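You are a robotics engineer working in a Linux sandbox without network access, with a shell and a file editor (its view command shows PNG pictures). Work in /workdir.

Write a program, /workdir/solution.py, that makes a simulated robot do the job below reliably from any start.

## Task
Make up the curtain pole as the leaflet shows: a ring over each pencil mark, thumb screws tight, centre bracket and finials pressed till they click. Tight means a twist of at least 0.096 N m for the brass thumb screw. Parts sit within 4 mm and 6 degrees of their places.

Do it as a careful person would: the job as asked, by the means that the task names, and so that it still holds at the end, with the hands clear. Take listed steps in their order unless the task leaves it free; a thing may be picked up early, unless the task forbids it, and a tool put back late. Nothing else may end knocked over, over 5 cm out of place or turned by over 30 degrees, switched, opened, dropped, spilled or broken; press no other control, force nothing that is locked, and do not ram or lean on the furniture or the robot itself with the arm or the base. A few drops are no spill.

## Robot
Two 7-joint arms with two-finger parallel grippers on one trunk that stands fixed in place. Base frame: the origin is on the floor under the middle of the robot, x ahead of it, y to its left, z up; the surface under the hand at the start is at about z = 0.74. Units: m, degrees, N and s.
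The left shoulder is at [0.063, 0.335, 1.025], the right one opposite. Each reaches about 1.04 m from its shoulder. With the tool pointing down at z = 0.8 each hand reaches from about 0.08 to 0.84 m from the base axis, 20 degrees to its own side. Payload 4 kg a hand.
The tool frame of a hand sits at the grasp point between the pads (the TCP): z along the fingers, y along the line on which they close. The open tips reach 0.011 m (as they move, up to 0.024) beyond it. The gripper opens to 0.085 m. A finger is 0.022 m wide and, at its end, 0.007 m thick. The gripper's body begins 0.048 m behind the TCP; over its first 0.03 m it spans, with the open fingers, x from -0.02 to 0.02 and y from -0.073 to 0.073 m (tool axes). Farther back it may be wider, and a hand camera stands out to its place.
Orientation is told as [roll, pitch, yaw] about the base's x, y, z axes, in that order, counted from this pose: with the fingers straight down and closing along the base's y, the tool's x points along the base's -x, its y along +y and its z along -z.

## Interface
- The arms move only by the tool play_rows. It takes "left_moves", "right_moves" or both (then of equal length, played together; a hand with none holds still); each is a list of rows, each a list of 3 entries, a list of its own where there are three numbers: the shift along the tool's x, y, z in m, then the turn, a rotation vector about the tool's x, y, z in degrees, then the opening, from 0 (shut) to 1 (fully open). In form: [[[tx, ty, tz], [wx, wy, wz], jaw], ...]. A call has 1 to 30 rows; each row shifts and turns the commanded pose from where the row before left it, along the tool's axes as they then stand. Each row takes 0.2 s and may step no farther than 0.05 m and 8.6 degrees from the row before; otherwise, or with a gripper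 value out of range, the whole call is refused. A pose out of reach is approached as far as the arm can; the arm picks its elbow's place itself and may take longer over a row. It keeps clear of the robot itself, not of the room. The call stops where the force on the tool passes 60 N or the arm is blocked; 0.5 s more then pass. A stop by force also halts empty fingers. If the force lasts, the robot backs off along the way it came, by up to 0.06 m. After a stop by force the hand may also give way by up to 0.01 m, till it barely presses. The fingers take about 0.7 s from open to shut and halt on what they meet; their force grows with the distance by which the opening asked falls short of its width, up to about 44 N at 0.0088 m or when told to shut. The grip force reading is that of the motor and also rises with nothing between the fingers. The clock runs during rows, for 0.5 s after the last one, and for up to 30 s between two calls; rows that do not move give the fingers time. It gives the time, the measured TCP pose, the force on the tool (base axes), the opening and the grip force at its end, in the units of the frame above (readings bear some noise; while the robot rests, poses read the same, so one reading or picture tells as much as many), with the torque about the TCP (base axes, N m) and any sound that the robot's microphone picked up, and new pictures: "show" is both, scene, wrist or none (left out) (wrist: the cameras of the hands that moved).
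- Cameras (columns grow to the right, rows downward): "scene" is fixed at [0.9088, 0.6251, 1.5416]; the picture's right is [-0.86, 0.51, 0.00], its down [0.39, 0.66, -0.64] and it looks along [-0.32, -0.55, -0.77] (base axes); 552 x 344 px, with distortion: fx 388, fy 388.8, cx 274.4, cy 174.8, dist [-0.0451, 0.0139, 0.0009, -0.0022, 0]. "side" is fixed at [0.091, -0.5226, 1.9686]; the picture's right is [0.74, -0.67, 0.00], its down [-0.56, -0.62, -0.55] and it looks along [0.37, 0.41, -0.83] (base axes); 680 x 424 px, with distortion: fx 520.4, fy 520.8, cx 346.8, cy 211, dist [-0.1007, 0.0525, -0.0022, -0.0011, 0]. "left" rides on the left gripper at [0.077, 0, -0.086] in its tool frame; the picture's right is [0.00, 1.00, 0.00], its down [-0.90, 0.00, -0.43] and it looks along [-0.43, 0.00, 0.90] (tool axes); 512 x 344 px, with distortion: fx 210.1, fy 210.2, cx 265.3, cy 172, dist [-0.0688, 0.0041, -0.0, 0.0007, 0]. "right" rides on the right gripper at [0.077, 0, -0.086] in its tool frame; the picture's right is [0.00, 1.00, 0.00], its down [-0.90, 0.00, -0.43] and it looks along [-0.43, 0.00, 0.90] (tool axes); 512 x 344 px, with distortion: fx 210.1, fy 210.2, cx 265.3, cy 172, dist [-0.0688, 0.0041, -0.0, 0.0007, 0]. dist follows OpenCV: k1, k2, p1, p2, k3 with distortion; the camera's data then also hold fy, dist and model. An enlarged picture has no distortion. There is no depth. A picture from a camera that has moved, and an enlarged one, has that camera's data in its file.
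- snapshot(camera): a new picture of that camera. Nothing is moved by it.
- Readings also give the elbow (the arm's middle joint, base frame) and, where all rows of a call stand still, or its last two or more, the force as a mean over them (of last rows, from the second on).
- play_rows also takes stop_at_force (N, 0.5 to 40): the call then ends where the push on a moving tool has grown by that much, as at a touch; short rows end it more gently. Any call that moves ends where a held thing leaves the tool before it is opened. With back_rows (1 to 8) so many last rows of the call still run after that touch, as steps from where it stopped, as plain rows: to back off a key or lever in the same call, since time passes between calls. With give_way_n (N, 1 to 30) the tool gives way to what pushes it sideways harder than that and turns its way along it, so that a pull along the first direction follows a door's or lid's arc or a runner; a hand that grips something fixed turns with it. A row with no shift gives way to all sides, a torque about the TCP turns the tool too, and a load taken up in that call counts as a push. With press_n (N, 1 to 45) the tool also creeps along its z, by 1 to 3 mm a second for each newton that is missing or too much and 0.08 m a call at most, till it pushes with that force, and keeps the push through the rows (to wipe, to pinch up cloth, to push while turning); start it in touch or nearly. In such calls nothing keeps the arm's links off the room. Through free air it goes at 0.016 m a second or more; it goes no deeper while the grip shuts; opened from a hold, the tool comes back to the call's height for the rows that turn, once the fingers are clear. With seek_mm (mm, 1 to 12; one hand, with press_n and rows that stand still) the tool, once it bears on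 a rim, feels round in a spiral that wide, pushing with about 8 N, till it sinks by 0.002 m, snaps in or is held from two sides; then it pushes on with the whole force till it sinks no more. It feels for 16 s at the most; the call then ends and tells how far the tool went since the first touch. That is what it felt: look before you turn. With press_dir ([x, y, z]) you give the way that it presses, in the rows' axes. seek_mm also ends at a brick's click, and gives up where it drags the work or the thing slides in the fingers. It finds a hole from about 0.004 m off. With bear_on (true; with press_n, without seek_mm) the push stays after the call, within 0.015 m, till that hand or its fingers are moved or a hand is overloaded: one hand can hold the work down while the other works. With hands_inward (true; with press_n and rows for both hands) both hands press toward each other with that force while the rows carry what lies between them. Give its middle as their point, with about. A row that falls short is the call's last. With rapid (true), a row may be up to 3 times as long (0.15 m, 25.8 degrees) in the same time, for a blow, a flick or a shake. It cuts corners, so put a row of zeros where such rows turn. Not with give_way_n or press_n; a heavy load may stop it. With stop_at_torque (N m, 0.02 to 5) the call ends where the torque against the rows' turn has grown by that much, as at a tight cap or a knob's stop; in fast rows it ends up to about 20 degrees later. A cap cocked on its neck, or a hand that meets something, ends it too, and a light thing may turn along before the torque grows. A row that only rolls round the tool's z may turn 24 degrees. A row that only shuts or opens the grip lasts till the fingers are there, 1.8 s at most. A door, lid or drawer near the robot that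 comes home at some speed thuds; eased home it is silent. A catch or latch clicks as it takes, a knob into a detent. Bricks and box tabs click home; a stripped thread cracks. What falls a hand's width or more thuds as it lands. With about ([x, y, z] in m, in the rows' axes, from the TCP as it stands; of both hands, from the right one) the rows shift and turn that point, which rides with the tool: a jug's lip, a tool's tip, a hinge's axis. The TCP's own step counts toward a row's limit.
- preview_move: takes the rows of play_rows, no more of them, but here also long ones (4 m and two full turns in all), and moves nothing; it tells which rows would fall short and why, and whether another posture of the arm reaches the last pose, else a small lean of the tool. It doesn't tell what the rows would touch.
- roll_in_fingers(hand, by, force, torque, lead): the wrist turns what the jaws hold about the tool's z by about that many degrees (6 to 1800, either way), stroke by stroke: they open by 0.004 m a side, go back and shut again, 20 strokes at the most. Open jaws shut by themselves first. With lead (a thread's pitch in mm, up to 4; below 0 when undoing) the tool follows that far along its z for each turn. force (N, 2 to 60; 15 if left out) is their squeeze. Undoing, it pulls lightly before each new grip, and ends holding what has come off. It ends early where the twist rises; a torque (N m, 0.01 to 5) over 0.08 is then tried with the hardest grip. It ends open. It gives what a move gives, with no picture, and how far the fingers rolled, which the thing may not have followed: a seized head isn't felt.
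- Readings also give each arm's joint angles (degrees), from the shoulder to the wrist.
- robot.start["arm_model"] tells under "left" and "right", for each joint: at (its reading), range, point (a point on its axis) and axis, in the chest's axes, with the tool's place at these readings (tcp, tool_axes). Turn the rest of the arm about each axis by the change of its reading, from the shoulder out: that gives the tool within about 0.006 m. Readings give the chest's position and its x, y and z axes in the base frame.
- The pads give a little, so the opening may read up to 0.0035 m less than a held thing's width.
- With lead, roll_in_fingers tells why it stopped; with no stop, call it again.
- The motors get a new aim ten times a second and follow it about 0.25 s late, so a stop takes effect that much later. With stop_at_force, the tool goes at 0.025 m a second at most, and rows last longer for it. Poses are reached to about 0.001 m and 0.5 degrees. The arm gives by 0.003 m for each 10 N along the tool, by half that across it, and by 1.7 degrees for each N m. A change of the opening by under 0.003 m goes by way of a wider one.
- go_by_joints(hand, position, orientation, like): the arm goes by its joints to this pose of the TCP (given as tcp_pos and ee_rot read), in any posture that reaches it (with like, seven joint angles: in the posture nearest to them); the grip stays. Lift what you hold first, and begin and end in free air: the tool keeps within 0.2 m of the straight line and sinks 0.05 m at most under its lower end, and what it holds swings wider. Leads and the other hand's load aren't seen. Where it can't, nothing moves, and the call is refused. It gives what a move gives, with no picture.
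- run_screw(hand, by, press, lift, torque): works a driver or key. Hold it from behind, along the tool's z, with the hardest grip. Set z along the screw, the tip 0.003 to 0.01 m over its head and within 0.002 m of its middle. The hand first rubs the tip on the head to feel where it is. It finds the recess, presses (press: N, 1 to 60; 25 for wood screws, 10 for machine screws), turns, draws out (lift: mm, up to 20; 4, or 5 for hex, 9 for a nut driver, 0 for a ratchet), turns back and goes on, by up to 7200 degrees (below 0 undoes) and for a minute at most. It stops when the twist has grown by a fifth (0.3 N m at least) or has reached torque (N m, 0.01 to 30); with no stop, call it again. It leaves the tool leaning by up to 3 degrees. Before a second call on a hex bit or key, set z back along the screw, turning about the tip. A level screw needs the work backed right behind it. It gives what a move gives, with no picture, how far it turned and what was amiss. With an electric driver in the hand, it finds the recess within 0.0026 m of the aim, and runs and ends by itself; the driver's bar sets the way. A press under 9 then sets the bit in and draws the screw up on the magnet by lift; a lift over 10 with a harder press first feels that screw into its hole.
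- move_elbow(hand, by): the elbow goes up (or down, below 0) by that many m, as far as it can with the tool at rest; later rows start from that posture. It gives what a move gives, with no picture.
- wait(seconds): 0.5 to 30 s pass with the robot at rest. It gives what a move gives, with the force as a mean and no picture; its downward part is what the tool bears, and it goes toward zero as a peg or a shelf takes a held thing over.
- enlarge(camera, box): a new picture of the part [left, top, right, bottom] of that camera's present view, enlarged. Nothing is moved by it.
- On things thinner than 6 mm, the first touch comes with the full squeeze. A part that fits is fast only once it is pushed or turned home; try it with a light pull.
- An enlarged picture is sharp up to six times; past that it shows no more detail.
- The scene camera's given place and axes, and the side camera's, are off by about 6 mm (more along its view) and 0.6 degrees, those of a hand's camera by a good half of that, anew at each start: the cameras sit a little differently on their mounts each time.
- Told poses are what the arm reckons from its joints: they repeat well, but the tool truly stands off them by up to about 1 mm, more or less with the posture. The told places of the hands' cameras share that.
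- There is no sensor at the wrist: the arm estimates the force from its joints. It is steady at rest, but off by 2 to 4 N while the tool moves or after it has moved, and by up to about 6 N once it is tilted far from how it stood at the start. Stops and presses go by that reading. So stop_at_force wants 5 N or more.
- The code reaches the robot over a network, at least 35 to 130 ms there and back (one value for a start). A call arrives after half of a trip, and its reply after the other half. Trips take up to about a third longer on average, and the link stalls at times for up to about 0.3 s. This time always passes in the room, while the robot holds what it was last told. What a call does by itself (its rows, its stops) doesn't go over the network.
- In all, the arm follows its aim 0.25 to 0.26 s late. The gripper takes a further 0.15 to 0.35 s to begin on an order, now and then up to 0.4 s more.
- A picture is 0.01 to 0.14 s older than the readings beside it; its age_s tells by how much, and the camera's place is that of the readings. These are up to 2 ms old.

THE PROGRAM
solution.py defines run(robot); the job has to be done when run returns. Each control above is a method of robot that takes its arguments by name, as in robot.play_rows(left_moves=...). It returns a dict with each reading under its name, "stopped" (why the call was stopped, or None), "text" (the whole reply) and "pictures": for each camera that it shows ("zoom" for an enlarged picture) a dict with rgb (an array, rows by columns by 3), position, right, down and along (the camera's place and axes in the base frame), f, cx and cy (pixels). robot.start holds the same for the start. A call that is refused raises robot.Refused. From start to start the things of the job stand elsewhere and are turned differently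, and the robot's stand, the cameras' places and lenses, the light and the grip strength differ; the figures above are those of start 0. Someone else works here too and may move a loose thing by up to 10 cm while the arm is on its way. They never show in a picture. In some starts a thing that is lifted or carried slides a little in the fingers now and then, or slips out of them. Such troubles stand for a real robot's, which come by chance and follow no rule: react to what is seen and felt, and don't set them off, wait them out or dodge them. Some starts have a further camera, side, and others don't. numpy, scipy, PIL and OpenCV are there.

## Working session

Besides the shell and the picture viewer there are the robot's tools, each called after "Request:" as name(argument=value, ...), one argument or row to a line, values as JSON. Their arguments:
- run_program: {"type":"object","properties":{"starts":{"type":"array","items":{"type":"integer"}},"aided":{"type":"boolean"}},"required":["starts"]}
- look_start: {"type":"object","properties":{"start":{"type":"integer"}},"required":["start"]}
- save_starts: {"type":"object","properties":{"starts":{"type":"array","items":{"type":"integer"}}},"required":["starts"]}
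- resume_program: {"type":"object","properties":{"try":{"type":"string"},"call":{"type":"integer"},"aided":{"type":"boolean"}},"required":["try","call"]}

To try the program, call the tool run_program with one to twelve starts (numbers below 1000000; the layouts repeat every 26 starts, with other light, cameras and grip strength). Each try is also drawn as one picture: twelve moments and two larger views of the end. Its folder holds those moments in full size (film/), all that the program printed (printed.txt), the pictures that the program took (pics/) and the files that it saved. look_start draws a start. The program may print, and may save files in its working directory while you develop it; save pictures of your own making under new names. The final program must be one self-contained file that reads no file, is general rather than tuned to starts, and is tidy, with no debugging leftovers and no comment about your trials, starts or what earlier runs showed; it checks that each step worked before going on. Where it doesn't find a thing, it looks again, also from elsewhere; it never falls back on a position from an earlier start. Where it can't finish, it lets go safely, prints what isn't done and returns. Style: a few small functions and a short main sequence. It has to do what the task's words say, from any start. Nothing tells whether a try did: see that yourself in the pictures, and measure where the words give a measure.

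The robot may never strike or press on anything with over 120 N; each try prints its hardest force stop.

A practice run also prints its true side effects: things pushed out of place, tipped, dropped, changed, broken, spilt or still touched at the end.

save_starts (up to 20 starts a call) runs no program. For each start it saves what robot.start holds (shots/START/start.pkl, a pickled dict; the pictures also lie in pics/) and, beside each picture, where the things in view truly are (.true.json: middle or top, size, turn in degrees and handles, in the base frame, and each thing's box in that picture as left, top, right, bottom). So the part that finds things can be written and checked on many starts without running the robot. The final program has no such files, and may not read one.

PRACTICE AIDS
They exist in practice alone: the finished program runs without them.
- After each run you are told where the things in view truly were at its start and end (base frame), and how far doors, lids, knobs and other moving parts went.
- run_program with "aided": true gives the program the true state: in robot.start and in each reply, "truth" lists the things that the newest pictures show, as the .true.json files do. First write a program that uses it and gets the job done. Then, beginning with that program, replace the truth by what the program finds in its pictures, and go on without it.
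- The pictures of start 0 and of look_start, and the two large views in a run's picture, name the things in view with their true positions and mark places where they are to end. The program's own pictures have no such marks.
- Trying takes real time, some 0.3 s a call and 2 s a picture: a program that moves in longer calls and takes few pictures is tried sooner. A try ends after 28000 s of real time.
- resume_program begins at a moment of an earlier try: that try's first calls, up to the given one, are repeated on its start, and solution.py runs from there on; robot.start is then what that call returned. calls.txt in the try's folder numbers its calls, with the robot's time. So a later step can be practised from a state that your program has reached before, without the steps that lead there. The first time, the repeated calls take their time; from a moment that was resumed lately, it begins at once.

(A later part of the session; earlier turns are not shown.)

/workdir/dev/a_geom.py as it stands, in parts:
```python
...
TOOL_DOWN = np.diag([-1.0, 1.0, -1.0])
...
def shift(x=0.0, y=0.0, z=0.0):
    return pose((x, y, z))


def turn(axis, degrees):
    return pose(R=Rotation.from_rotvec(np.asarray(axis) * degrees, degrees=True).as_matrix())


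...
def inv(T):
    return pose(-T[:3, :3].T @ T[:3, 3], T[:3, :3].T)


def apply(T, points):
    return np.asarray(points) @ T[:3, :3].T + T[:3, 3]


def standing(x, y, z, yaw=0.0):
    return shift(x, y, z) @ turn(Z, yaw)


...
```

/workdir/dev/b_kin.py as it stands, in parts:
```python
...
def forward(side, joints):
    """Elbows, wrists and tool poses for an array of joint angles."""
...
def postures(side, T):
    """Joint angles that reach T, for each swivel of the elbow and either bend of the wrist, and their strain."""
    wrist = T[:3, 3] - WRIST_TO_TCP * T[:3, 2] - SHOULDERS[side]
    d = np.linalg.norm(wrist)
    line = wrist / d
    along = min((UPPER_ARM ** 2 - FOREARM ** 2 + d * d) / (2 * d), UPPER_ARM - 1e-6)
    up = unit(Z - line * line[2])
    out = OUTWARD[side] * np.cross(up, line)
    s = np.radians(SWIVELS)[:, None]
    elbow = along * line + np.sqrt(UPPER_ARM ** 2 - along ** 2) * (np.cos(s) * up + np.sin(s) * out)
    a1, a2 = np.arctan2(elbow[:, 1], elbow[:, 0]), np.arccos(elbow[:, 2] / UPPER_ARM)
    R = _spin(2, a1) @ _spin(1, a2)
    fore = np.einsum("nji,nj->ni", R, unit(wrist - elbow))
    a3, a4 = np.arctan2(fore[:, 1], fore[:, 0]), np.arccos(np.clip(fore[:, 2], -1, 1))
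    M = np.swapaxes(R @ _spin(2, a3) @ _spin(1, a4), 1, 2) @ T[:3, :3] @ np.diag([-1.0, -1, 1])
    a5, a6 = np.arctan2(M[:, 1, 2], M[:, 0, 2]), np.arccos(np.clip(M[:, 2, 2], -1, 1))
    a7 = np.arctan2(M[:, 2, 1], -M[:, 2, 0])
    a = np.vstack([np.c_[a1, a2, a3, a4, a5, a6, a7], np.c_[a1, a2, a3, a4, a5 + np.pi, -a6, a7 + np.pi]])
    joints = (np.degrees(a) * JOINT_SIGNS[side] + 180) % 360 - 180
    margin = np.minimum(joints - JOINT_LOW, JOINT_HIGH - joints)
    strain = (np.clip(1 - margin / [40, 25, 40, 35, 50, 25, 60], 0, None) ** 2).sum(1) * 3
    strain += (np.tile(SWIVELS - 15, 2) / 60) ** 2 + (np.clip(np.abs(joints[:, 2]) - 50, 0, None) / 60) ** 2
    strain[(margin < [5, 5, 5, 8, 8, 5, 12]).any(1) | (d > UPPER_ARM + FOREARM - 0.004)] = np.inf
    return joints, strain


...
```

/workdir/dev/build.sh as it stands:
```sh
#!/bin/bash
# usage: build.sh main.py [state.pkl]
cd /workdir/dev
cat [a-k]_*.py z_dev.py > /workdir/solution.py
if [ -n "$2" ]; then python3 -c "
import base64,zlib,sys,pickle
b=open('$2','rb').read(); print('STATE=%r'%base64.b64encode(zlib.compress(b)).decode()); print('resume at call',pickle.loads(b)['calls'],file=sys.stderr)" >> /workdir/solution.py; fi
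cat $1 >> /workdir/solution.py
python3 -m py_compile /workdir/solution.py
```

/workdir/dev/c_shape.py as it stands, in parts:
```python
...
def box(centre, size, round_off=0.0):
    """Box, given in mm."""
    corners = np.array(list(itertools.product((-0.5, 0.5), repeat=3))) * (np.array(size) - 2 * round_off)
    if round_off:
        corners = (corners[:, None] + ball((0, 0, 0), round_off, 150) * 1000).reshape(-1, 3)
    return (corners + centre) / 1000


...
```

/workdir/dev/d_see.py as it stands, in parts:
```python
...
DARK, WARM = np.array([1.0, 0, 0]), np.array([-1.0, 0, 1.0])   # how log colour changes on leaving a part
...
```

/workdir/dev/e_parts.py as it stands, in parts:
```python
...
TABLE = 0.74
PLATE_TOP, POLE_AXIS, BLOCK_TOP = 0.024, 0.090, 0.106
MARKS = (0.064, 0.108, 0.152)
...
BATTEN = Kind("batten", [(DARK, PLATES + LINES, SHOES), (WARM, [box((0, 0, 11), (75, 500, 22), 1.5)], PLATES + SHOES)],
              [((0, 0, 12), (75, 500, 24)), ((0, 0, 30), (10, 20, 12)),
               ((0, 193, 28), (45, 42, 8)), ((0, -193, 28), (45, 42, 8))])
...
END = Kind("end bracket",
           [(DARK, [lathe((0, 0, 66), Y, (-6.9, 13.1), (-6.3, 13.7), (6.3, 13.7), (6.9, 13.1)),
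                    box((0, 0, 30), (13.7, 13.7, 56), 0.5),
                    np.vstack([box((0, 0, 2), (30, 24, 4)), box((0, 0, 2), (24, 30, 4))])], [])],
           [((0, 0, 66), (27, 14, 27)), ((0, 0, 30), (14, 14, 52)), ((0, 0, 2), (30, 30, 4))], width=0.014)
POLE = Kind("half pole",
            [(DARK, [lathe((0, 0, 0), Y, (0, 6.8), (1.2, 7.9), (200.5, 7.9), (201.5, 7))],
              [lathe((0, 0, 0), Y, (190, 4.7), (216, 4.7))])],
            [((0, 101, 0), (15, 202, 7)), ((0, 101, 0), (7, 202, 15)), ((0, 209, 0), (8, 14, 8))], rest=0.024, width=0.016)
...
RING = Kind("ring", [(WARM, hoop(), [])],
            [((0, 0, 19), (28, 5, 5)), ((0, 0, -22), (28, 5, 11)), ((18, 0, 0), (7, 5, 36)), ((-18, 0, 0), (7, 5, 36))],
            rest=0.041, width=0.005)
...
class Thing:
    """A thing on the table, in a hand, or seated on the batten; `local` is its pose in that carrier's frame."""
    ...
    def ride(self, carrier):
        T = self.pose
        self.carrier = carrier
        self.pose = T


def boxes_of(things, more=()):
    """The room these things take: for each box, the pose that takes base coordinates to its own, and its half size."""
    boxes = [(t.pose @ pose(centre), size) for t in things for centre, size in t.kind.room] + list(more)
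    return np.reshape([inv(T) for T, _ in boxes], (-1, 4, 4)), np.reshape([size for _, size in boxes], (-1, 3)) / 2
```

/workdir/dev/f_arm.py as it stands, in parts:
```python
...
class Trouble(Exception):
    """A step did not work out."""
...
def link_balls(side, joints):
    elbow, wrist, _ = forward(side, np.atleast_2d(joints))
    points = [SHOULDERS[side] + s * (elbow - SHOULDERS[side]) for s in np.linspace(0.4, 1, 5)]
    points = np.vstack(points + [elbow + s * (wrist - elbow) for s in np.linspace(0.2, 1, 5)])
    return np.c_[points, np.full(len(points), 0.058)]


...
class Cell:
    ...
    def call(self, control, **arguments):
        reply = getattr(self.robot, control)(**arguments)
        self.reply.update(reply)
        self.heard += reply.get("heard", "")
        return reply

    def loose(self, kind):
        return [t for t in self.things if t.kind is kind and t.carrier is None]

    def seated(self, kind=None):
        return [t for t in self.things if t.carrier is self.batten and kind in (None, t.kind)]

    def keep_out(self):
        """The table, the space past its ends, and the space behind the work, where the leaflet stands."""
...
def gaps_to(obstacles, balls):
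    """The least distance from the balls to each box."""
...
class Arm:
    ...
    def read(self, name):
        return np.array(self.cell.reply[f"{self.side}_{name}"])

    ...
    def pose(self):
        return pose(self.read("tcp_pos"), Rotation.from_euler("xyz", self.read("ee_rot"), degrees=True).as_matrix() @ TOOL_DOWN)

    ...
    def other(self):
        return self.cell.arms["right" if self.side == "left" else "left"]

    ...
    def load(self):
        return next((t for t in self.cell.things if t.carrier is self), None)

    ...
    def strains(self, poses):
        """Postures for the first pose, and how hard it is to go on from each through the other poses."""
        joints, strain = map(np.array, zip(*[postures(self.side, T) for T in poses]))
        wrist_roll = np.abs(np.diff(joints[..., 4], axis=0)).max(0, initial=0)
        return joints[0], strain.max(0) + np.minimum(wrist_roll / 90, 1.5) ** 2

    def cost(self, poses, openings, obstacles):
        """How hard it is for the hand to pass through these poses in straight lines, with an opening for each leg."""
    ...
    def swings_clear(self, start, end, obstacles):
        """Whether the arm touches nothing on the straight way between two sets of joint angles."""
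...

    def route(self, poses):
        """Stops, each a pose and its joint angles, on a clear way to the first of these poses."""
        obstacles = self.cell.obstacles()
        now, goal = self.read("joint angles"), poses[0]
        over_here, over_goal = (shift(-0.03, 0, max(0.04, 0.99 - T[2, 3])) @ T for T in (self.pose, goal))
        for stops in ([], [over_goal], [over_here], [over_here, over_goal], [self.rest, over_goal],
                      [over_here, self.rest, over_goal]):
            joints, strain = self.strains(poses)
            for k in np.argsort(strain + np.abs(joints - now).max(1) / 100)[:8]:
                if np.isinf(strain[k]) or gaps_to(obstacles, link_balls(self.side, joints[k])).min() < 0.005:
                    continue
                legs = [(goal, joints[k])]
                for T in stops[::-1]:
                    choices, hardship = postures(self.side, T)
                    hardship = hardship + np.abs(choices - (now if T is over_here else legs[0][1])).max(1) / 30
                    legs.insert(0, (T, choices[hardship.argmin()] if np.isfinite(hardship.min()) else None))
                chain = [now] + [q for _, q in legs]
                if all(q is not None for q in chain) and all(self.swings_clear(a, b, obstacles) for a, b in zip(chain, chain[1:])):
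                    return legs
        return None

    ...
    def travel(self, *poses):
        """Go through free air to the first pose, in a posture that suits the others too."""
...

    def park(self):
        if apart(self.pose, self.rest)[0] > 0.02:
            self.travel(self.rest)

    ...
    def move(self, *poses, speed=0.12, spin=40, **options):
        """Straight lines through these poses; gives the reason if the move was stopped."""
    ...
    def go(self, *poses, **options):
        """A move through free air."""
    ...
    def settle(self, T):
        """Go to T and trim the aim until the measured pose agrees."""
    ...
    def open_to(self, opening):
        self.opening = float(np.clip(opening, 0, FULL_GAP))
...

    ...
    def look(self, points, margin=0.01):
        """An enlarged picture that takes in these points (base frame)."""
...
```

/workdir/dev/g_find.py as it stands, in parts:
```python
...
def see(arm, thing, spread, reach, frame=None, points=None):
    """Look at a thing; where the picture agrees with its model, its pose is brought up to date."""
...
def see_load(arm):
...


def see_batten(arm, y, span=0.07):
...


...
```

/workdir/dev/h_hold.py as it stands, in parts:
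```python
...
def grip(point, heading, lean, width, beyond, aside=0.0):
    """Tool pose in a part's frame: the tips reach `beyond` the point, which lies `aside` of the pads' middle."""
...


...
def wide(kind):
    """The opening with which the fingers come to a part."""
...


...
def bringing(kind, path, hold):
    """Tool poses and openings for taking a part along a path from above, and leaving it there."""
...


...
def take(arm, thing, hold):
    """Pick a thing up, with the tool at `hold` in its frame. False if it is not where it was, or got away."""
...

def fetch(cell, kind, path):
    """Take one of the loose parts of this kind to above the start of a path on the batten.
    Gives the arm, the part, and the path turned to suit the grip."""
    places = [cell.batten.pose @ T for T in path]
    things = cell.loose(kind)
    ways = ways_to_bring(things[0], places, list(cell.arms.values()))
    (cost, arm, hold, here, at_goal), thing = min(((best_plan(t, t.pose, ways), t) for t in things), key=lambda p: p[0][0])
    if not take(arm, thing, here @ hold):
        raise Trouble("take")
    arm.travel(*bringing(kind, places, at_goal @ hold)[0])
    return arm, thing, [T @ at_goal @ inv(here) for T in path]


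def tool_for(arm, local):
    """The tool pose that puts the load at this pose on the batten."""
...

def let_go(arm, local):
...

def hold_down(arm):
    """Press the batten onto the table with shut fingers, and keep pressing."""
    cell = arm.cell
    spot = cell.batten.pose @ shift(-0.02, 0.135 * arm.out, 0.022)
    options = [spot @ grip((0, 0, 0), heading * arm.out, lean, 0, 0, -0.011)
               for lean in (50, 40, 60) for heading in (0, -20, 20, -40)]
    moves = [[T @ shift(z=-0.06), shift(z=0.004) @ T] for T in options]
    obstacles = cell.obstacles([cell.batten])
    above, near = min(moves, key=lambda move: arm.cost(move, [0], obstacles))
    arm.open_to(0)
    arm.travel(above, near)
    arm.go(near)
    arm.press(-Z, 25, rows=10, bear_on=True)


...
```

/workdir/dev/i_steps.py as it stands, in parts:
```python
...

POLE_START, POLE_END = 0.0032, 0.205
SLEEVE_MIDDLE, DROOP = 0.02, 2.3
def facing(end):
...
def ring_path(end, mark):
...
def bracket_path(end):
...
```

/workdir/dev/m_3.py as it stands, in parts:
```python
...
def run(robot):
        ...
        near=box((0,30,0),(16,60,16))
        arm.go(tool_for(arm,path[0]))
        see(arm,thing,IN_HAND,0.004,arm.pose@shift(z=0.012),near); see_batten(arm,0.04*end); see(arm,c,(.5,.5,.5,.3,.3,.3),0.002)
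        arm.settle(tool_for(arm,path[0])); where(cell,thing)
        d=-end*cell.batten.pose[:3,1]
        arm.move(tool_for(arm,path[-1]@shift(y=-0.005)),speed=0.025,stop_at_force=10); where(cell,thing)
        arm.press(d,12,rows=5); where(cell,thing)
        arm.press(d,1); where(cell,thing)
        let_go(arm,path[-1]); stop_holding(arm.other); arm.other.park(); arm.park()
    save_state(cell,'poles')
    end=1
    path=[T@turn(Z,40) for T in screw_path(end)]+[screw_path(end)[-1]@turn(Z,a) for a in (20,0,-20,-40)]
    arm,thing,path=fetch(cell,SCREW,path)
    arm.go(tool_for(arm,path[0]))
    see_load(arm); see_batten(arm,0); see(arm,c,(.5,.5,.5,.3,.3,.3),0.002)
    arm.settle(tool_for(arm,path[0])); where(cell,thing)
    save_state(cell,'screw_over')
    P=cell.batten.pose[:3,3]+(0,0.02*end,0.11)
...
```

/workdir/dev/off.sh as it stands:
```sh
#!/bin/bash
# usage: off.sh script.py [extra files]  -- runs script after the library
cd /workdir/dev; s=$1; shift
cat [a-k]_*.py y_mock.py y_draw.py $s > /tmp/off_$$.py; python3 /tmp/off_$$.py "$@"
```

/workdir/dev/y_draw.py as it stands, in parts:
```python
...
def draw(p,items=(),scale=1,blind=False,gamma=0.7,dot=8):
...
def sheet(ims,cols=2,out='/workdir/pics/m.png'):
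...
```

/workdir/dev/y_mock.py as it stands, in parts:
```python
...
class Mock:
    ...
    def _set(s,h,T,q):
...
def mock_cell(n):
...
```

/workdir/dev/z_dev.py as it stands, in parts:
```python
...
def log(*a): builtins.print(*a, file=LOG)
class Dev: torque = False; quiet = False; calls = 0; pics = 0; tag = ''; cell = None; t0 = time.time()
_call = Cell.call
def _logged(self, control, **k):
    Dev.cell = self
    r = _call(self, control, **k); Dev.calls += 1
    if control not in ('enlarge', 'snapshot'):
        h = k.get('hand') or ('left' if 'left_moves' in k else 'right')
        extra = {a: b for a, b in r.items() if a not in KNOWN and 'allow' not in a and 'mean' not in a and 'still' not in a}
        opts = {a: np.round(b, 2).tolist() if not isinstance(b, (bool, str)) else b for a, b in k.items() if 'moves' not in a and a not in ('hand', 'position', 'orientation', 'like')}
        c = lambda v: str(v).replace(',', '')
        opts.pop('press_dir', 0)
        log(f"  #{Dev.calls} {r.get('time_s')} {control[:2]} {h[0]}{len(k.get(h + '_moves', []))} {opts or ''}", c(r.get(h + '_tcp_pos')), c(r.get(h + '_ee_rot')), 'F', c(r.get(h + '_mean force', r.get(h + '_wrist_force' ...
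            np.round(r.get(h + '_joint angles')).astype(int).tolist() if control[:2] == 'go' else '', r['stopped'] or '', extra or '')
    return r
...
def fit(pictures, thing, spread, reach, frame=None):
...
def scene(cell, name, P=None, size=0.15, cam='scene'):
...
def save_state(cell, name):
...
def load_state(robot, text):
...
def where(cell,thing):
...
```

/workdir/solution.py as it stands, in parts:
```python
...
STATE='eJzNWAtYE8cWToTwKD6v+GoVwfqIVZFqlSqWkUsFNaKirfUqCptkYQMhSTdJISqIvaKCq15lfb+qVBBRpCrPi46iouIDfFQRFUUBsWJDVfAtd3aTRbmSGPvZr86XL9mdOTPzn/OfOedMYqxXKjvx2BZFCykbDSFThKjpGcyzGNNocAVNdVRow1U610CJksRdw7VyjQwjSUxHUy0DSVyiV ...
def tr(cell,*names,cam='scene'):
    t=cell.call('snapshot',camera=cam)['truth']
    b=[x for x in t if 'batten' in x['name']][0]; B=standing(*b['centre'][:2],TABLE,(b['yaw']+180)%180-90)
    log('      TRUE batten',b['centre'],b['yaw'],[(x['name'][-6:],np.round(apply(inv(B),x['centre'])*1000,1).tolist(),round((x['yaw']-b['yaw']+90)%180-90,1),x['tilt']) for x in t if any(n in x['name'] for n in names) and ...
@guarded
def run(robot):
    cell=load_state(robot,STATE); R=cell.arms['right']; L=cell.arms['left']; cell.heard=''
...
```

```bash
cd /workdir/dev; python3 - <<'E'
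s=open('i_steps.py').read()
s=s.replace("POLE_START, POLE_END = 0.0032, 0.205","POLE_START, POLE_END = 0.002, 0.204")
s+='''

def sleeve(end):
    """The frame about which a half pole tilts in the centre bracket; y points to the pole's tip."""
    return facing(end) @ shift(0, SLEEVE_MIDDLE, POLE_AXIS)


def pole_at(end, droop):
    return sleeve(end) @ turn(X, -droop) @ shift(y=POLE_START - SLEEVE_MIDDLE)


def arm_at(cell, end):
    return cell.arms["left" if end > 0 else "right"]


def seated_at(cell, kind, end):
    return [t for t in cell.seated(kind) if apply(t.local, kind.middle)[1] * end > 0]


def off_axis(pole, y):
    """How far the pole's axis lies from its true line, at this place along the batten."""
    start, along = pole.local[:3, 3], pole.local[:3, 1]
    return start + along * (y - start[1]) / along[1] - (0, y, POLE_AXIS)


def see_pole(arms, pole, end, droop_spread):
    frame = arms[0].cell.batten.pose @ sleeve(end)
    pictures = [arm.look(apply(pole.pose, box((0, 130, 0), (16, 180, 16)))) for arm in arms]
    T, agreement, count = fit(pictures, pole, (0.4, 3, 0.4, droop_spread, 0, 1), 0.004, frame)
    if agreement > 0.5:
        pole.pose = T
    return agreement > 0.5


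def hand_boxes(T, gap):
    """The room that a hand takes, roughly."""
    return [(T @ shift(x, 0, z), size) for x, z, size in ((0, 0.005, (0.03, gap + 0.03, 0.045)),
                                                          (0, -0.05, (0.042, 0.6 * gap + 0.085, 0.07)),
                                                          (0, -0.2, (0.088, 0.088, 0.24)), (0.07, -0.135, (0.07, 0.09, 0.125)))]


def level_pole(arm, pole, end, beside):
    """Take the drooping pole between two rings and hold it level, clear of the other hand's pose `beside`."""
    cell = arm.cell
    obstacles = boxes_of([t for t in cell.things if t is not pole and not isinstance(t.carrier, Arm)],
                         cell.keep_out() + hand_boxes(beside, END.width))
    holds_ = [shift(y=0.084) @ turn(Y, -roll * end) @ grip((0, 0, 0), -90, -skew, POLE.width, 0.008)
              for skew in (15, 0, 30) for roll in (70, 55, 40)]
    moves = [[pole.pose @ hold @ shift(z=-0.06), pole.pose @ hold] for hold in holds_]
    costs = [arm.cost(move, [wide(POLE)], obstacles) + 0.6 * k for k, move in enumerate(moves)]
    log('costs',np.round(costs,1))
    hold = holds_[np.argmin(costs)]
    arm.open_to(wide(POLE))
    arm.travel(*moves[np.argmin(costs)])
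    see_pole([arm, arm.other], pole, end, 0.5)
    arm.go(pole.pose @ hold)
    arm.settle(pole.pose @ hold)
    arm.open_to(0)
    pole.local=pole.local
    in_hand = inv(arm.pose) @ pole.pose
    in_hand[1, 3] = -(in_hand[:3, :3] @ (0, 0.084, 0))[1]
    pole.pose = arm.pose @ in_hand
    for _ in range(3):
        pivot = cell.batten.pose @ sleeve(end)
        lift = pivot @ pose(R=Rotation.align_vectors(Y, (inv(pivot) @ pole.pose)[:3, 1])[0].as_matrix()) @ inv(pivot)
        in_hand = inv(arm.pose) @ pole.pose
        arm.settle(lift @ arm.pose)
        pole.pose = arm.pose @ in_hand
        see_pole([arm, arm.other], pole, end, 1)
        log('   tip off',off_axis(pole,end*POLE_END)*1000); tr(cell,'pole')
        if np.linalg.norm(off_axis(pole, end * POLE_END)) < 0.001:
            break
'''
open('i_steps.py','w').write(s)
s=open('h_hold.py').read()
s=s.replace("def fetch(cell, kind, path):","def fetch(cell, kind, path, arms=None):").replace("places, list(cell.arms.values()))","places, arms or list(cell.arms.values()))")
s=s[:s.index("\n\ndef hold_down")]
s=s.replace('''    if not take(arm, thing, here @ hold):''','''    arm.other.park()
    if not take(arm, thing, here @ hold):''')
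open('h_hold.py','w').write(s)
s=open('z_dev.py').read()
s+='''def tr(cell,*names,cam='scene'):
    t=cell.call('snapshot',camera=cam).get('truth')
    if not t: return
    b=[x for x in t if 'batten' in x['name']][0]; B=standing(*b['centre'][:2],TABLE,(b['yaw']+180)%180-90)
    log('      TRUE batten',b['centre'],b['yaw'],[(x['name'][-6:],np.round(apply(inv(B),x['centre'])*1000,1).tolist(),round((x['yaw']-b['yaw']+90)%180-90,1),x['tilt']) for x in t if any(n in x['name'] for n in names) and x['centre'][2]>0.79],cell.heard)
'''
open('z_dev.py','w').write(s)
E
cat > m_7.py <<'E'
@guarded
def run(robot):
    cell=load_state(robot,STATE); R=cell.arms['right']; L=cell.arms['left']; cell.heard=''
    for end in (1,-1):
        pole=seated_at(cell,POLE,end)[0]; pole.local=pole_at(end,DROOP)
        for mark in MARKS:
            arm,ring,path=fetch(cell,RING,ring_path(end,mark))
            see_load(arm); see_batten(arm,0.17*end)
            arm.go(tool_for(arm,path[0]),tool_for(arm,path[1]),speed=0.08)
            see_batten(arm,mark*end); see_pole([arm],pole,end,0.2); log('   off',off_axis(pole,mark*end)*1000)
            path[2][0,3]=off_axis(pole,mark*end)[0]
            arm.settle(tool_for(arm,path[2])); where(cell,ring)
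            let_go(arm,path[2])
            see(arm,ring,(2,3,2,3,1,5),0.004); where(cell,ring)
    tr(cell,'ring')
    for a in (L,R): a.park()
    save_state(cell,'rings')
    for end in (-1,1):
        pole=seated_at(cell,POLE,end)[0]
        arm,thing,path=fetch(cell,END,bracket_path(end),[arm_at(cell,end)])
        see_load(arm); see_batten(arm,0.17*end,0.09)
        level_pole(arm.other,pole,end,tool_for(arm,path[-1]))
        save_state(cell,f'level{end}')
        arm.go(tool_for(arm,path[0]),tool_for(arm,path[1]),speed=0.06); arm.settle(tool_for(arm,path[1]))
        see_load(arm); see_batten(arm,0.19*end); see_pole([arm],pole,end,0.2);log('   tip off',off_axis(pole,end*POLE_END)*1000)
        P=(cell.batten.pose@shift(0,0.2*end,0.06))[:3,3]
        arm.move(tool_for(arm,shift(z=-0.004)@path[2]),speed=0.008,stop_at_force=6); where(cell,thing)
        scene(cell,f's0{end}',P,0.12)
        z=(inv(cell.batten.pose)@thing.pose)[2,3]-PLATE_TOP
        for y in (0.02,0.01,0.0,-0.003):
            arm.move(tool_for(arm,shift(0,y*end,z-0.0005)@path[3]),speed=0.02,stop_at_force=10); where(cell,thing); tr(cell,'pole','end b')
        scene(cell,f's1{end}',P,0.12)
        arm.other.open_to(0.03); arm.other.go(arm.other.aim@shift(z=-0.06))
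        let_go(arm,path[3]); pole.local=pole_at(end,0.3)
        see_batten(arm,0.17*end,0.09); see(arm,thing,(1,3,0.5,1,1,1),0.004); where(cell,thing); tr(cell,'pole','end b','ring')
        arm.other.park(); arm.park()
        save_state(cell,f'end{end}')
E
./build.sh m_7.py ../runs/019_start0/state_looked.pkl
```

```text
resume at call 401
```

Request:
resume_program(
  try="019_start0",
  call=401,
  aided=true,
)

```text
start 0: the program ran to its end; ended at 759 s after 138 calls; force stops 0; side effects: cp ring2 is still touched; picture: runs/021_start0/film.png
truly, at the start (base frame, m): oak batten middle [0.783, 0.087, 0.758], turned -91.0 degrees; half pole middle [0.586, -0.022, 0.764], turned -162.0 degrees; end bracket middle [0.855, 0.058, 0.779], turned -6.0 degrees; half pole middle [0.637, -0.011, 0.764], turned -162.0 degrees; end bracket middle [0.644, -0.224, 0.779], turned 24.0 degrees; brass curtain ring middle [0.585, 0.444, 0.778], turned -91.0 degrees; brass curtain ring middle [0.584, 0.41, 0.778], turned -91.0 degrees; brass curtain ring middle [0.584, 0.376, 0.778], turned -91.0 degrees; brass curtain ring middle [0.583, 0.342, 0.778], turned -91.0 degrees; brass curtain ring middle [0.583, 0.308, 0.778], turned -91.0 degrees; brass curtain ring middle [0.582, 0.274, 0.778], turned -91.0 degrees; centre bracket middle [0.661, -0.435, 0.781], turned -133.0 degrees; brass thumb screw middle [0.578, 0.217, 0.751], turned 67.0 degrees; brass ball finial middle [0.704, -0.262, 0.765], turned -95.0 degrees; brass thumb screw middle [0.716, 0.28, 0.751], turned 172.0 degrees; brass ball finial middle [0.764, -0.284, 0.765], turned 104.0 degrees
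truly, at the end (base frame, m): oak batten middle [0.78, 0.087, 0.758], turned -92.0 degrees; half pole middle [0.785, 0.199, 0.827], turned 167.0 degrees; end bracket middle [0.855, 0.058, 0.779], turned -6.0 degrees; half pole middle [0.775, -0.024, 0.827], turned 7.0 degrees; end bracket middle [0.644, -0.224, 0.779], turned 24.0 degrees; brass curtain ring middle [0.783, 0.15, 0.818], turned -92.0 degrees; brass curtain ring middle [0.786, 0.194, 0.816], turned -92.0 degrees; brass curtain ring middle [0.585, 0.376, 0.839], turned -92.0 degrees; brass curtain ring middle [0.776, -0.02, 0.816], turned -92.0 degrees; brass curtain ring middle [0.777, 0.024, 0.818], turned -91.0 degrees; brass curtain ring middle [0.787, 0.239, 0.814], turned -91.0 degrees; centre bracket middle [0.78, 0.087, 0.805], turned -92.0 degrees; brass thumb screw middle [0.781, 0.107, 0.849], turned 23.0 degrees; brass ball finial middle [0.704, -0.262, 0.765], turned -95.0 degrees; brass thumb screw middle [0.716, 0.28, 0.751], turned 172.0 degrees; brass ball finial middle [0.764, -0.284, 0.765], turned 104.0 degrees
^
  File "solution.py", line 687, in travel
    raise Trouble(f"the {self.side} arm cannot go there: {refusal}")
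<run_path>.Trouble: the left arm cannot go there: it found no way there; nothing moved
```

```bash
cd /workdir/runs/021_start0; grep -v '^  #' log.txt | cut -c1-330 | grep -v "fit ring\|fit batten" | head -24; grep '^  #' log.txt | grep ' go ' | tail -8 | cut -c1-170; grep '^  #' log.txt | tail -2 | cut -c1-170; tail -3 calls.txt | cut -c1-400
```

```text
    fit half pole ['p0421'] d=[-0.1   0.4  -0.01] r=[-0.   -0.   -0.25] q=0.39 n=204 at [0.7797 0.0902 0.8306]
   off [ 0.      0.     -1.7672]
    AT ring [-0.2 63.6 80.7] y [-0.     1.    -0.001] z [0.    0.001 1.   ]
    AT ring [ 1.1 63.6 80.1] y [-0.008  1.     0.008] z [-0.001 -0.008  1.   ]
    fit half pole ['p0444'] d=[-0.04  0.56 -0.02] r=[-0.   -0.   -0.26] q=0.45 n=191 at [0.7795 0.0902 0.8306]
   off [ 0.      0.     -3.5344]
    AT ring [  0.  107.7  78.6] y [ 0.001  1.    -0.002] z [0.    0.002 1.   ]
    AT ring [  1.7 107.9  78.4] y [-0.004  1.     0.002] z [-0.001 -0.002  1.   ]
    fit half pole ['p0466'] d=[ 0.09  0.44 -0.06] r=[-0.02 -0.   -0.39] q=0.54 n=177 at [0.7796 0.0905 0.8306]
   off [ 0.97    0.     -5.3868]
    AT ring [  1.5 152.2  77. ] y [-0.004  1.    -0.001] z [-0.001  0.001  1.   ]
    AT ring [  2.6 152.4  76.6] y [-0.009  1.     0.001] z [-0.001 -0.001  1.   ]
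    fit half pole ['p0493'] d=[ 0.18  1.   -0.06] r=[-0.01 -0.   -1.45] q=0.65 n=204 at [0.78   0.0851 0.8305]
   off [-1.2716  0.     -1.7966]
    AT ring [ -1.5 -63.6  80.4] y [-0.004  1.    -0.002] z [-0.004  0.002  1.   ]
    AT ring [ -0.8 -63.2  80. ] y [-0.018  1.     0.001] z [-0.    -0.001  1.   ]
    fit half pole ['p0521'] d=[ 0.05  0.14 -0.06] r=[-0.    0.    0.41] q=0.71 n=165 at [0.7793 0.0847 0.8304]
   off [-1.8079  0.     -3.6284]
    AT ring [  -1.6 -108.2   79. ] y [0. 1. 0.] z [ 0.001 -0.     1.   ]
    AT ring [  -1.  -107.1   79.2] y [0.013 1.    0.015] z [ 0.    -0.015  1.   ]
Traceback (most recent call last):
  File "solution.py", line 684, in travel
    reply = self.cell.call("go_by_joints", hand=self.side, position=T[:3, 3].tolist(),
536 757.2 s play_rows
537 757.3 s enlarge
538 758.8 s play_rows
```

```bash
cd /workdir/dev; cat > /tmp/v2.py <<'E'
import glob,os
run='/workdir/runs/'+sys.argv[1]; names=sys.argv[2:]
fits=pickle.load(open(run+'/fits.pkl','rb'))
K={v.name:v for v in list(globals().values()) if isinstance(v,Kind)}
ims=[]
for n in names:
    p=load(f'{run}/p{int(n):04d}.pkl'); p.name=p.name[:-4]
    ims.append(draw(p,[(K[k].layers,T) for ps,k,T0,T in fits if p.name in ps],gamma=0.5))
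sheet(ims,3,'/workdir/pics/m2.png')
E
./off.sh /tmp/v2.py 021_start0 421 444 466 493 521 468; grep -B3 -A12 "p0466" ../runs/021_start0/log.txt | cut -c1-150
```

```text
    fit batten ['p0463'] d=[-0.2   0.66  0.02] r=[0.   0.   0.02] q=0.98 n=495 at [0.7793 0.0883 0.74  ]
  #464 671.3 pl l9  [0.7523 0.24 0.8465] [-0.1 18.0 178.3] F [-0.3 0.9 0.7]  g 0.0047 40.7   
    fit batten ['p0465'] d=[ 0.28 -0.21 -0.02] r=[-0.   -0.    0.02] q=0.95 n=400 at [0.7796 0.0881 0.7399]
    fit half pole ['p0466'] d=[ 0.09  0.44 -0.06] r=[-0.02 -0.   -0.39] q=0.54 n=177 at [0.7796 0.0905 0.8306]
   off [ 0.97    0.     -5.3868]
  #467 672.4 pl l1  [0.7533 0.2396 0.8392] [0.0 18.0 178.3] F [1.5 2.4 0.8]  g 0.0047 40.9   
  #468 673.2 pl l1  [0.7543 0.2403 0.8387] [0.0 18.0 178.8] F [0.7 0.2 -0.1]  g 0.0047 40.6   
    AT ring [  1.5 152.2  77. ] y [-0.004  1.    -0.001] z [-0.001  0.001  1.   ]
  #469 674.4 pl l1  [0.7541 0.2403 0.8386] [0.0 18.0 178.8] F [0.35 0.72 0.3]  g 0.0129 0.1   
  #470 675.6 pl l3  [0.7351 0.2412 0.8955] [0.0 18.0 178.8] F [0.5 0.1 -1.4]  g 0.0129 0.0   
    fit ring ['p0471'] d=[ 1.63  0.43 -0.44] r=[ 0.08 -0.05  0.5 ] q=1.00 n=265 at [0.7866 0.2403 0.8165]
    AT ring [  2.6 152.4  76.6] y [-0.009  1.     0.001] z [-0.001 -0.001  1.   ]
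  #472 678.1 go l0  [0.6001 0.3801 1.0402] [0.3 21.9 180.0] F [1.9 0.5 -1.1]  g 0.0129 0.0 [-7, 18, 0, 90, -4, 50, 9]  
  #473 682.7 go r0  [0.5138 0.3095 0.86] [0.2 29.8 178.9] F [0.5 -2.1 -0.5]  g 0.085 0.1 [61, 72, -22, 25, 50, 76, -76]  
  #474 684.1 pl r1  [0.5142 0.3092 0.8601] [0.2 29.8 178.9] F [0.19 -1.95 -0.59]  g 0.0503 0.2   
    fit ring ['p0475'] d=[-1.09  1.14 -0.07] r=[ 0.1  -0.07  1.05] q=0.76 n=201 at [0.5819 0.3091 0.7809]Traceback (most recent call last):
  File "/tmp/off_3327.py", line 1132, in <module>
    p=load(f'{run}/p{int(n):04d}.pkl'); p.name=p.name[:-4]
  File "/tmp/off_3327.py", line 1107, in load
    d=pickle.load(open(f,'rb'))
                  ~~~~^^^^^^^^
FileNotFoundError: [Errno 2] No such file or directory: '/workdir/runs/021_start0/p0468.pkl'
```

View /workdir/pics/m2.png

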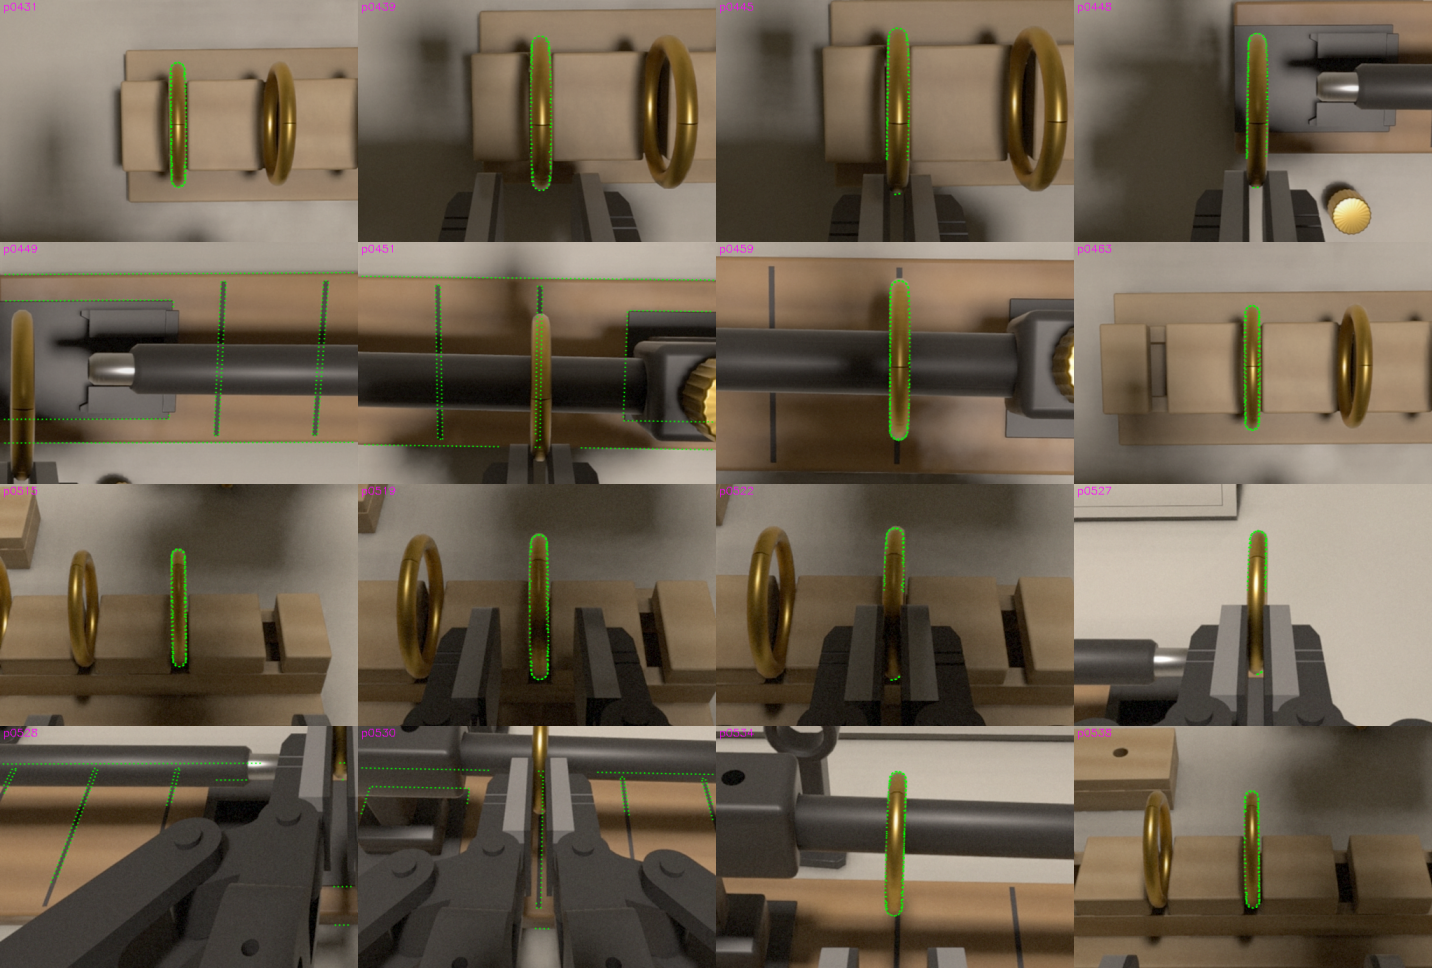

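```bash
cd /workdir/dev; ./off.sh /tmp/v2.py 021_start0 421 444 466 493 521 471
```

```text
(no output)
```

View /workdir/pics/m2.png

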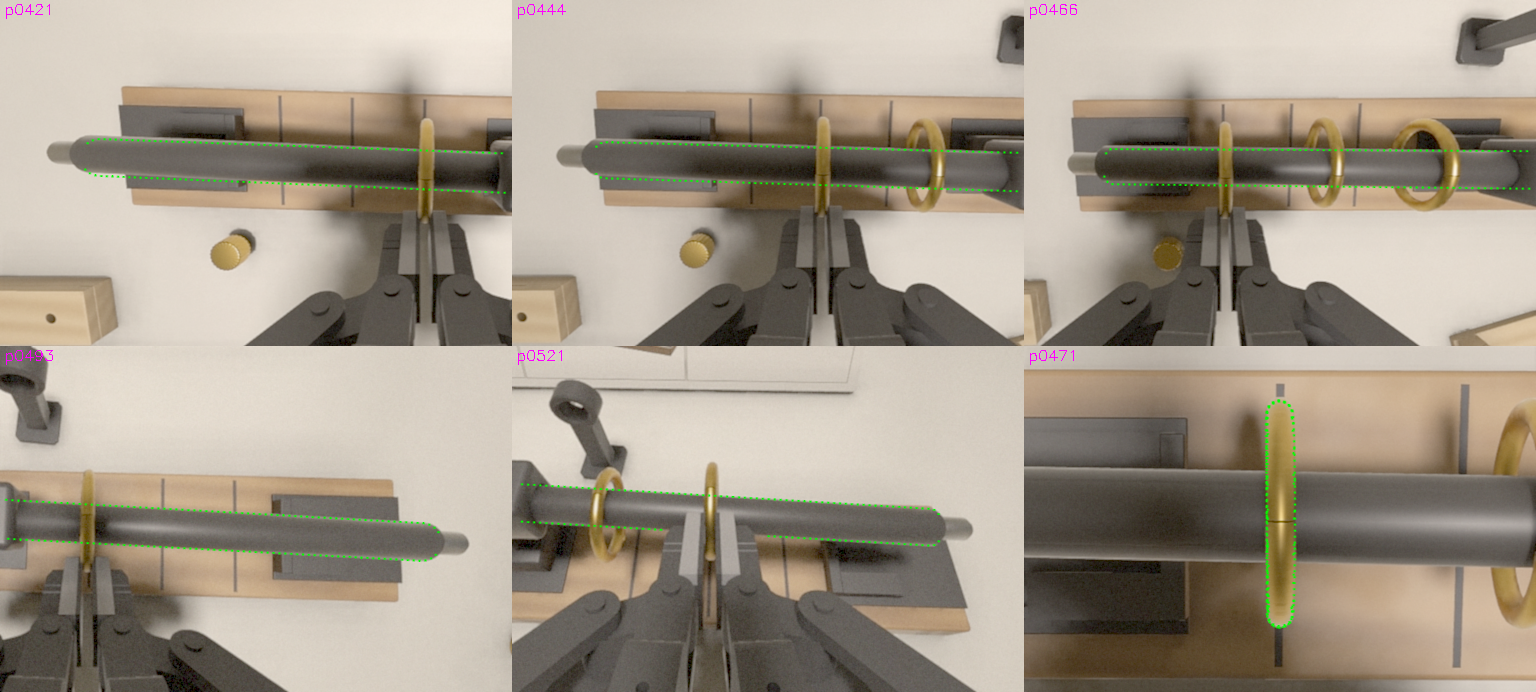

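```bash
cd /workdir/dev; cat > /tmp/t6.py <<'E'
run='/workdir/runs/021_start0'
fits=pickle.load(open(run+'/fits.pkl','rb'))
K={v.name:v for v in list(globals().values()) if isinstance(v,Kind)}
def restore(f):
    p=load(f); things=[Thing(K[k],T) for k,T,c in p.d['things']]; p.arm.cell=types.SimpleNamespace(things=things); return p,things
ims=[]
for n,end in ((421,1),(444,1),(466,1),(493,-1),(521,-1)):
    p,things=restore(f'{run}/p{n:04d}.pkl'); B=[t for t in things if t.kind is BATTEN][0].pose
    pole=[t for t in things if t.kind is POLE and (inv(B)@t.pose)[1,1]*end>0][0]
    out=[]
    for cue in ((1,0,0),(1.7,0,-1.1),(2.3,0,-1.8),(3,0,-2.5)):
        DARK[:]=cue; pole.pose=B@pole_at(end,DROOP)
        T,q,c=fit([p],pole,(0.4,3,0.4,0.2,0,1),0.004,B@sleeve(end)); L=inv(B)@T
        out.append(f"{apply(L,(0,0.018,0))[0]*1000:.2f} {apply(L,(0,0.15,0))[0]*1000:.2f} q{q:.2f}")
    print(n,out); ims.append(draw(p,[(POLE.layers,T)],gamma=0.5))
sheet(ims,3,'/workdir/pics/m2.png')
E
./off.sh /tmp/t6.py
```

```text
421 ['-0.10 0.48 q0.39', '0.28 1.62 q0.66', '0.30 1.72 q0.73', '0.21 1.87 q0.79']
444 ['-0.04 0.56 q0.45', '0.12 0.66 q0.46', '-0.00 2.14 q0.70', '-0.01 2.15 q0.71']
466 ['0.09 0.97 q0.54', '0.18 1.02 q0.52', '-0.07 2.35 q0.76', '-0.05 2.33 q0.73']
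493 ['-0.18 -3.53 q0.65', '-0.18 -3.51 q0.66', '-0.17 -3.50 q0.66', '-0.16 -3.48 q0.67']
521 ['-0.16 -2.50 q0.72', '-0.14 -2.59 q0.70', '-0.14 -2.61 q0.73', '-0.15 -2.61 q0.74']
```

```bash
cd /workdir/dev; sed -i 's|^DARK, WARM = .*|DARK, WARM = np.array([2.2, 0, -1.6]), np.array([-1.0, 0, 1.0])   # how log colour changes on leaving a part|' d_see.py
cat > /tmp/t7.py <<'E'
c=mock_cell(0); p=load('/workdir/runs/021_start0/p0537.pkl'); K={v.name:v for v in list(globals().values()) if isinstance(v,Kind)}
c.things=[Thing(K[k],T) for k,T,_ in p.d['things']]; c.batten=[t for t in c.things if t.kind is BATTEN][0]
for t,(k,T,cc) in zip(c.things,p.d['things']):
    if cc=='batten': t.ride(c.batten)
L,R=c.arms['left'],c.arms['right']; c.robot._set('left',p.d['T'],p.d['q']); c.robot._set('right',p.d['other_T'],p.d['other_q']); c.robot.r['left_finger_gap']=0.0047; c.reply.update(c.robot.r); L.aim=L.pose
ring=c.loose(RING)[0]; ring.ride(L); L.go(shift(z=0.06)@L.aim); print(L.read('joint angles'))
places=[c.batten.pose@T for T in ring_path(-1,0.152)]
tools=bringing(RING,places,inv(ring.local))[0]
if tools[0][2,2]>0 or tools[0][0,2]<0: tools=bringing(RING,places,turn(Z,180)@inv(ring.local))[0]
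now=L.read('joint angles')
for T,q in L.route(tools):
    print(T[:3,3],q); P=forward('left',np.linspace(now,q,9))[2][:,:3,3]; print(P); now=q
E
./off.sh /tmp/t7.py
```

```text
[-24.8446  27.5978 -21.0265 124.8119 -82.1723  -4.3941  93.777 ]
[ 0.7382 -0.1514  0.8796] [  35.193    72.2199  -41.6875   24.5266 -117.0881  -70.0928  126.2541]
[[ 0.5487  0.3775  0.8592]
 [ 0.6498  0.3389  0.8832]
 [ 0.7307  0.2801  0.9077]
 [ 0.788   0.2091  0.9279]
 [ 0.8212  0.1326  0.9398]
 [ 0.8313  0.0554  0.9407]
 [ 0.8196 -0.0192  0.9301]
 [ 0.7879 -0.0888  0.9089]
 [ 0.7382 -0.1514  0.8796]]
```

```bash
cd /workdir/dev; python3 - <<'E'
s=open('f_arm.py').read()
a=s.index("    def route(self, poses):"); b=s.index("    def park(self):")
s=s[:a]+'''    def routes(self, poses):
        """Clear ways to the first of these poses, each a list of stops: a pose and its joint angles."""
        obstacles = self.cell.obstacles()
        now, goal = self.read("joint angles"), poses[0]
        joints, strain = self.strains(poses)
        ends = [joints[k] for k in np.argsort(strain + np.abs(joints - now).max(1) / 100)[:8]
                if np.isfinite(strain[k]) and gaps_to(obstacles, link_balls(self.side, joints[k])).min() > 0.005]
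        over_here, over_goal = (shift(-0.03, 0, max(0.04, 0.99 - T[2, 3])) @ T for T in (self.pose, goal))
        for stops in ([], [over_goal], [over_here], [over_here, over_goal], [self.rest, over_goal],
                      [over_here, self.rest, over_goal]):
            for end in ends:
                legs = [(goal, end)]
                for T in stops[::-1]:
                    choices, hardship = postures(self.side, T)
                    hardship = hardship + np.abs(choices - (now if T is over_here else legs[0][1])).max(1) / 30
                    legs.insert(0, (T, choices[hardship.argmin()] if np.isfinite(hardship.min()) else None))
                    if legs[0][1] is None:
                        break
                chain = [now] + [q for _, q in legs]
                if legs[0][1] is not None and all(self.swings_clear(a, b, obstacles) for a, b in zip(chain, chain[1:])):
                    yield legs

    # moving

    def swing(self, T, joints):
        """Go by the joints; False if the robot will not."""
        orientation = Rotation.from_matrix(T[:3, :3] @ TOOL_DOWN).as_euler("xyz", degrees=True)
        try:
            stopped = self.cell.call("go_by_joints", hand=self.side, position=T[:3, 3].tolist(),
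                                     orientation=orientation.tolist(), like=joints.tolist())["stopped"]
        except self.cell.robot.Refused:
            return False
        self.aim = self.pose if stopped else T
        if stopped:
            raise Trouble(stopped)
        return True

    def travel(self, *poses):
        """Go through free air to the first pose, in a posture that suits the others too."""
        for _ in range(4):
            start = self.aim
            for legs in self.routes(poses):
                if all(self.swing(*leg) for leg in legs):
                    return
                if self.aim is not start:
                    break
        raise Trouble(f"the {self.side} arm has no clear way")

'''+s[b:]
open('f_arm.py','w').write(s)
s=open('b_kin.py').read()
s=s.replace('''    strain[(margin <''','''    strain += 2 * np.clip(1 - np.abs(joints[:, 5]) / 25, 0, None) ** 2 + 0.5 * (joints[:, 5] < 0)
    strain[(margin <''')
open('b_kin.py','w').write(s)
s=open('z_dev.py').read()
s=s.replace('''    r = _call(self, control, **k); Dev.calls += 1
''','''    try: r = _call(self, control, **k); Dev.calls += 1
    except self.robot.Refused as e:
        log('  REFUSED', control, k.get('hand'), np.round(k.get('position', 0), 3), np.round(k.get('orientation', 0)), np.round(k.get('like', 0)), 'from', self.reply.get(str(k.get('hand')) + '_joint angles'), e); raise
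''')
open('z_dev.py','w').write(s)
E
./build.sh m_7.py ../runs/019_start0/state_looked.pkl
```

```text
resume at call 401
```

Request:
resume_program(
  try="019_start0",
  call=401,
  aided=true,
)

```text
start 0: the program ran to its end; ended at 647 s after 38 calls; force stops 0; side effects: cp ring0 is still touched; picture: runs/022_start0/film.png
truly, at the start (base frame, m): oak batten middle [0.783, 0.087, 0.758], turned -91.0 degrees; half pole middle [0.586, -0.022, 0.764], turned -162.0 degrees; end bracket middle [0.855, 0.058, 0.779], turned -6.0 degrees; half pole middle [0.637, -0.011, 0.764], turned -162.0 degrees; end bracket middle [0.644, -0.224, 0.779], turned 24.0 degrees; brass curtain ring middle [0.585, 0.444, 0.778], turned -91.0 degrees; brass curtain ring middle [0.584, 0.41, 0.778], turned -91.0 degrees; brass curtain ring middle [0.584, 0.376, 0.778], turned -91.0 degrees; brass curtain ring middle [0.583, 0.342, 0.778], turned -91.0 degrees; brass curtain ring middle [0.583, 0.308, 0.778], turned -91.0 degrees; brass curtain ring middle [0.582, 0.274, 0.778], turned -91.0 degrees; centre bracket middle [0.661, -0.435, 0.781], turned -133.0 degrees; brass thumb screw middle [0.578, 0.217, 0.751], turned 67.0 degrees; brass ball finial middle [0.704, -0.262, 0.765], turned -95.0 degrees; brass thumb screw middle [0.716, 0.28, 0.751], turned 172.0 degrees; brass ball finial middle [0.764, -0.284, 0.765], turned 104.0 degrees
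truly, at the end (base frame, m): oak batten middle [0.78, 0.087, 0.758], turned -92.0 degrees; half pole middle [0.785, 0.199, 0.827], turned 167.0 degrees; end bracket middle [0.855, 0.058, 0.779], turned -6.0 degrees; half pole middle [0.774, -0.024, 0.827], turned 6.0 degrees; end bracket middle [0.644, -0.224, 0.779], turned 24.0 degrees; brass curtain ring middle [0.585, 0.444, 0.838], turned -90.0 degrees; brass curtain ring middle [0.584, 0.41, 0.778], turned -91.0 degrees; brass curtain ring middle [0.584, 0.376, 0.778], turned -91.0 degrees; brass curtain ring middle [0.583, 0.342, 0.778], turned -91.0 degrees; brass curtain ring middle [0.583, 0.308, 0.778], turned -91.0 degrees; brass curtain ring middle [0.781, 0.15, 0.818], turned -92.0 degrees; centre bracket middle [0.78, 0.087, 0.805], turned -92.0 degrees; brass thumb screw middle [0.781, 0.107, 0.849], turned 23.0 degrees; brass ball finial middle [0.704, -0.262, 0.765], turned -95.0 degrees; brass thumb screw middle [0.716, 0.28, 0.751], turned 172.0 degrees; brass ball finial middle [0.764, -0.284, 0.765], turned 104.0 degrees
~~~~^^^^^^^^^^^^^^^^^^^^^^^^^^^^^^^^^^^^^^^^^^^^
  File "solution.py", line 697, in travel
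    raise Trouble(f"the {self.side} arm has no clear way")
<run_path>.Trouble: the left arm has no clear way
```

```bash
cd /workdir/runs/022_start0; grep -c REFUSED log.txt; grep 'REFUSED\| go ' log.txt | cut -c1-220 | head -20; grep '^  #' log.txt | tail -1 | cut -c1-170; tail -2 calls.txt
```

```text
0
  #402 609.0 go l0  [0.5289 0.2748 0.8689] [-0.1 18.0 179.1] F [0.5 3.2 1.6]  g 0.0304 0.0 [-19, 30, -37, 115, 46, 30, -50]  
  #413 621.3 go l0  [0.754 0.3285 0.8833] [0.1 18.0 178.7] F [-0.8 1.7 -1.2]  g 0.0047 40.7 [-7, 49, -13, 66, 13, 48, -6]  
  #427 635.7 go l0  [0.5321 0.4447 0.8693] [-0.1 17.8 178.9] F [2.4 1.6 -0.4]  g 0.0129 0.1 [-43, 32, -36, 111, 31, 28, -11]  
  #439 646.6 pl l4  [0.5528 0.4453 0.8628] [0.8 17.7 179.6] F [2.2 0.7 0.3]  g 0.0047 40.6   
438 645.1 s enlarge
439 646.6 s play_rows
```

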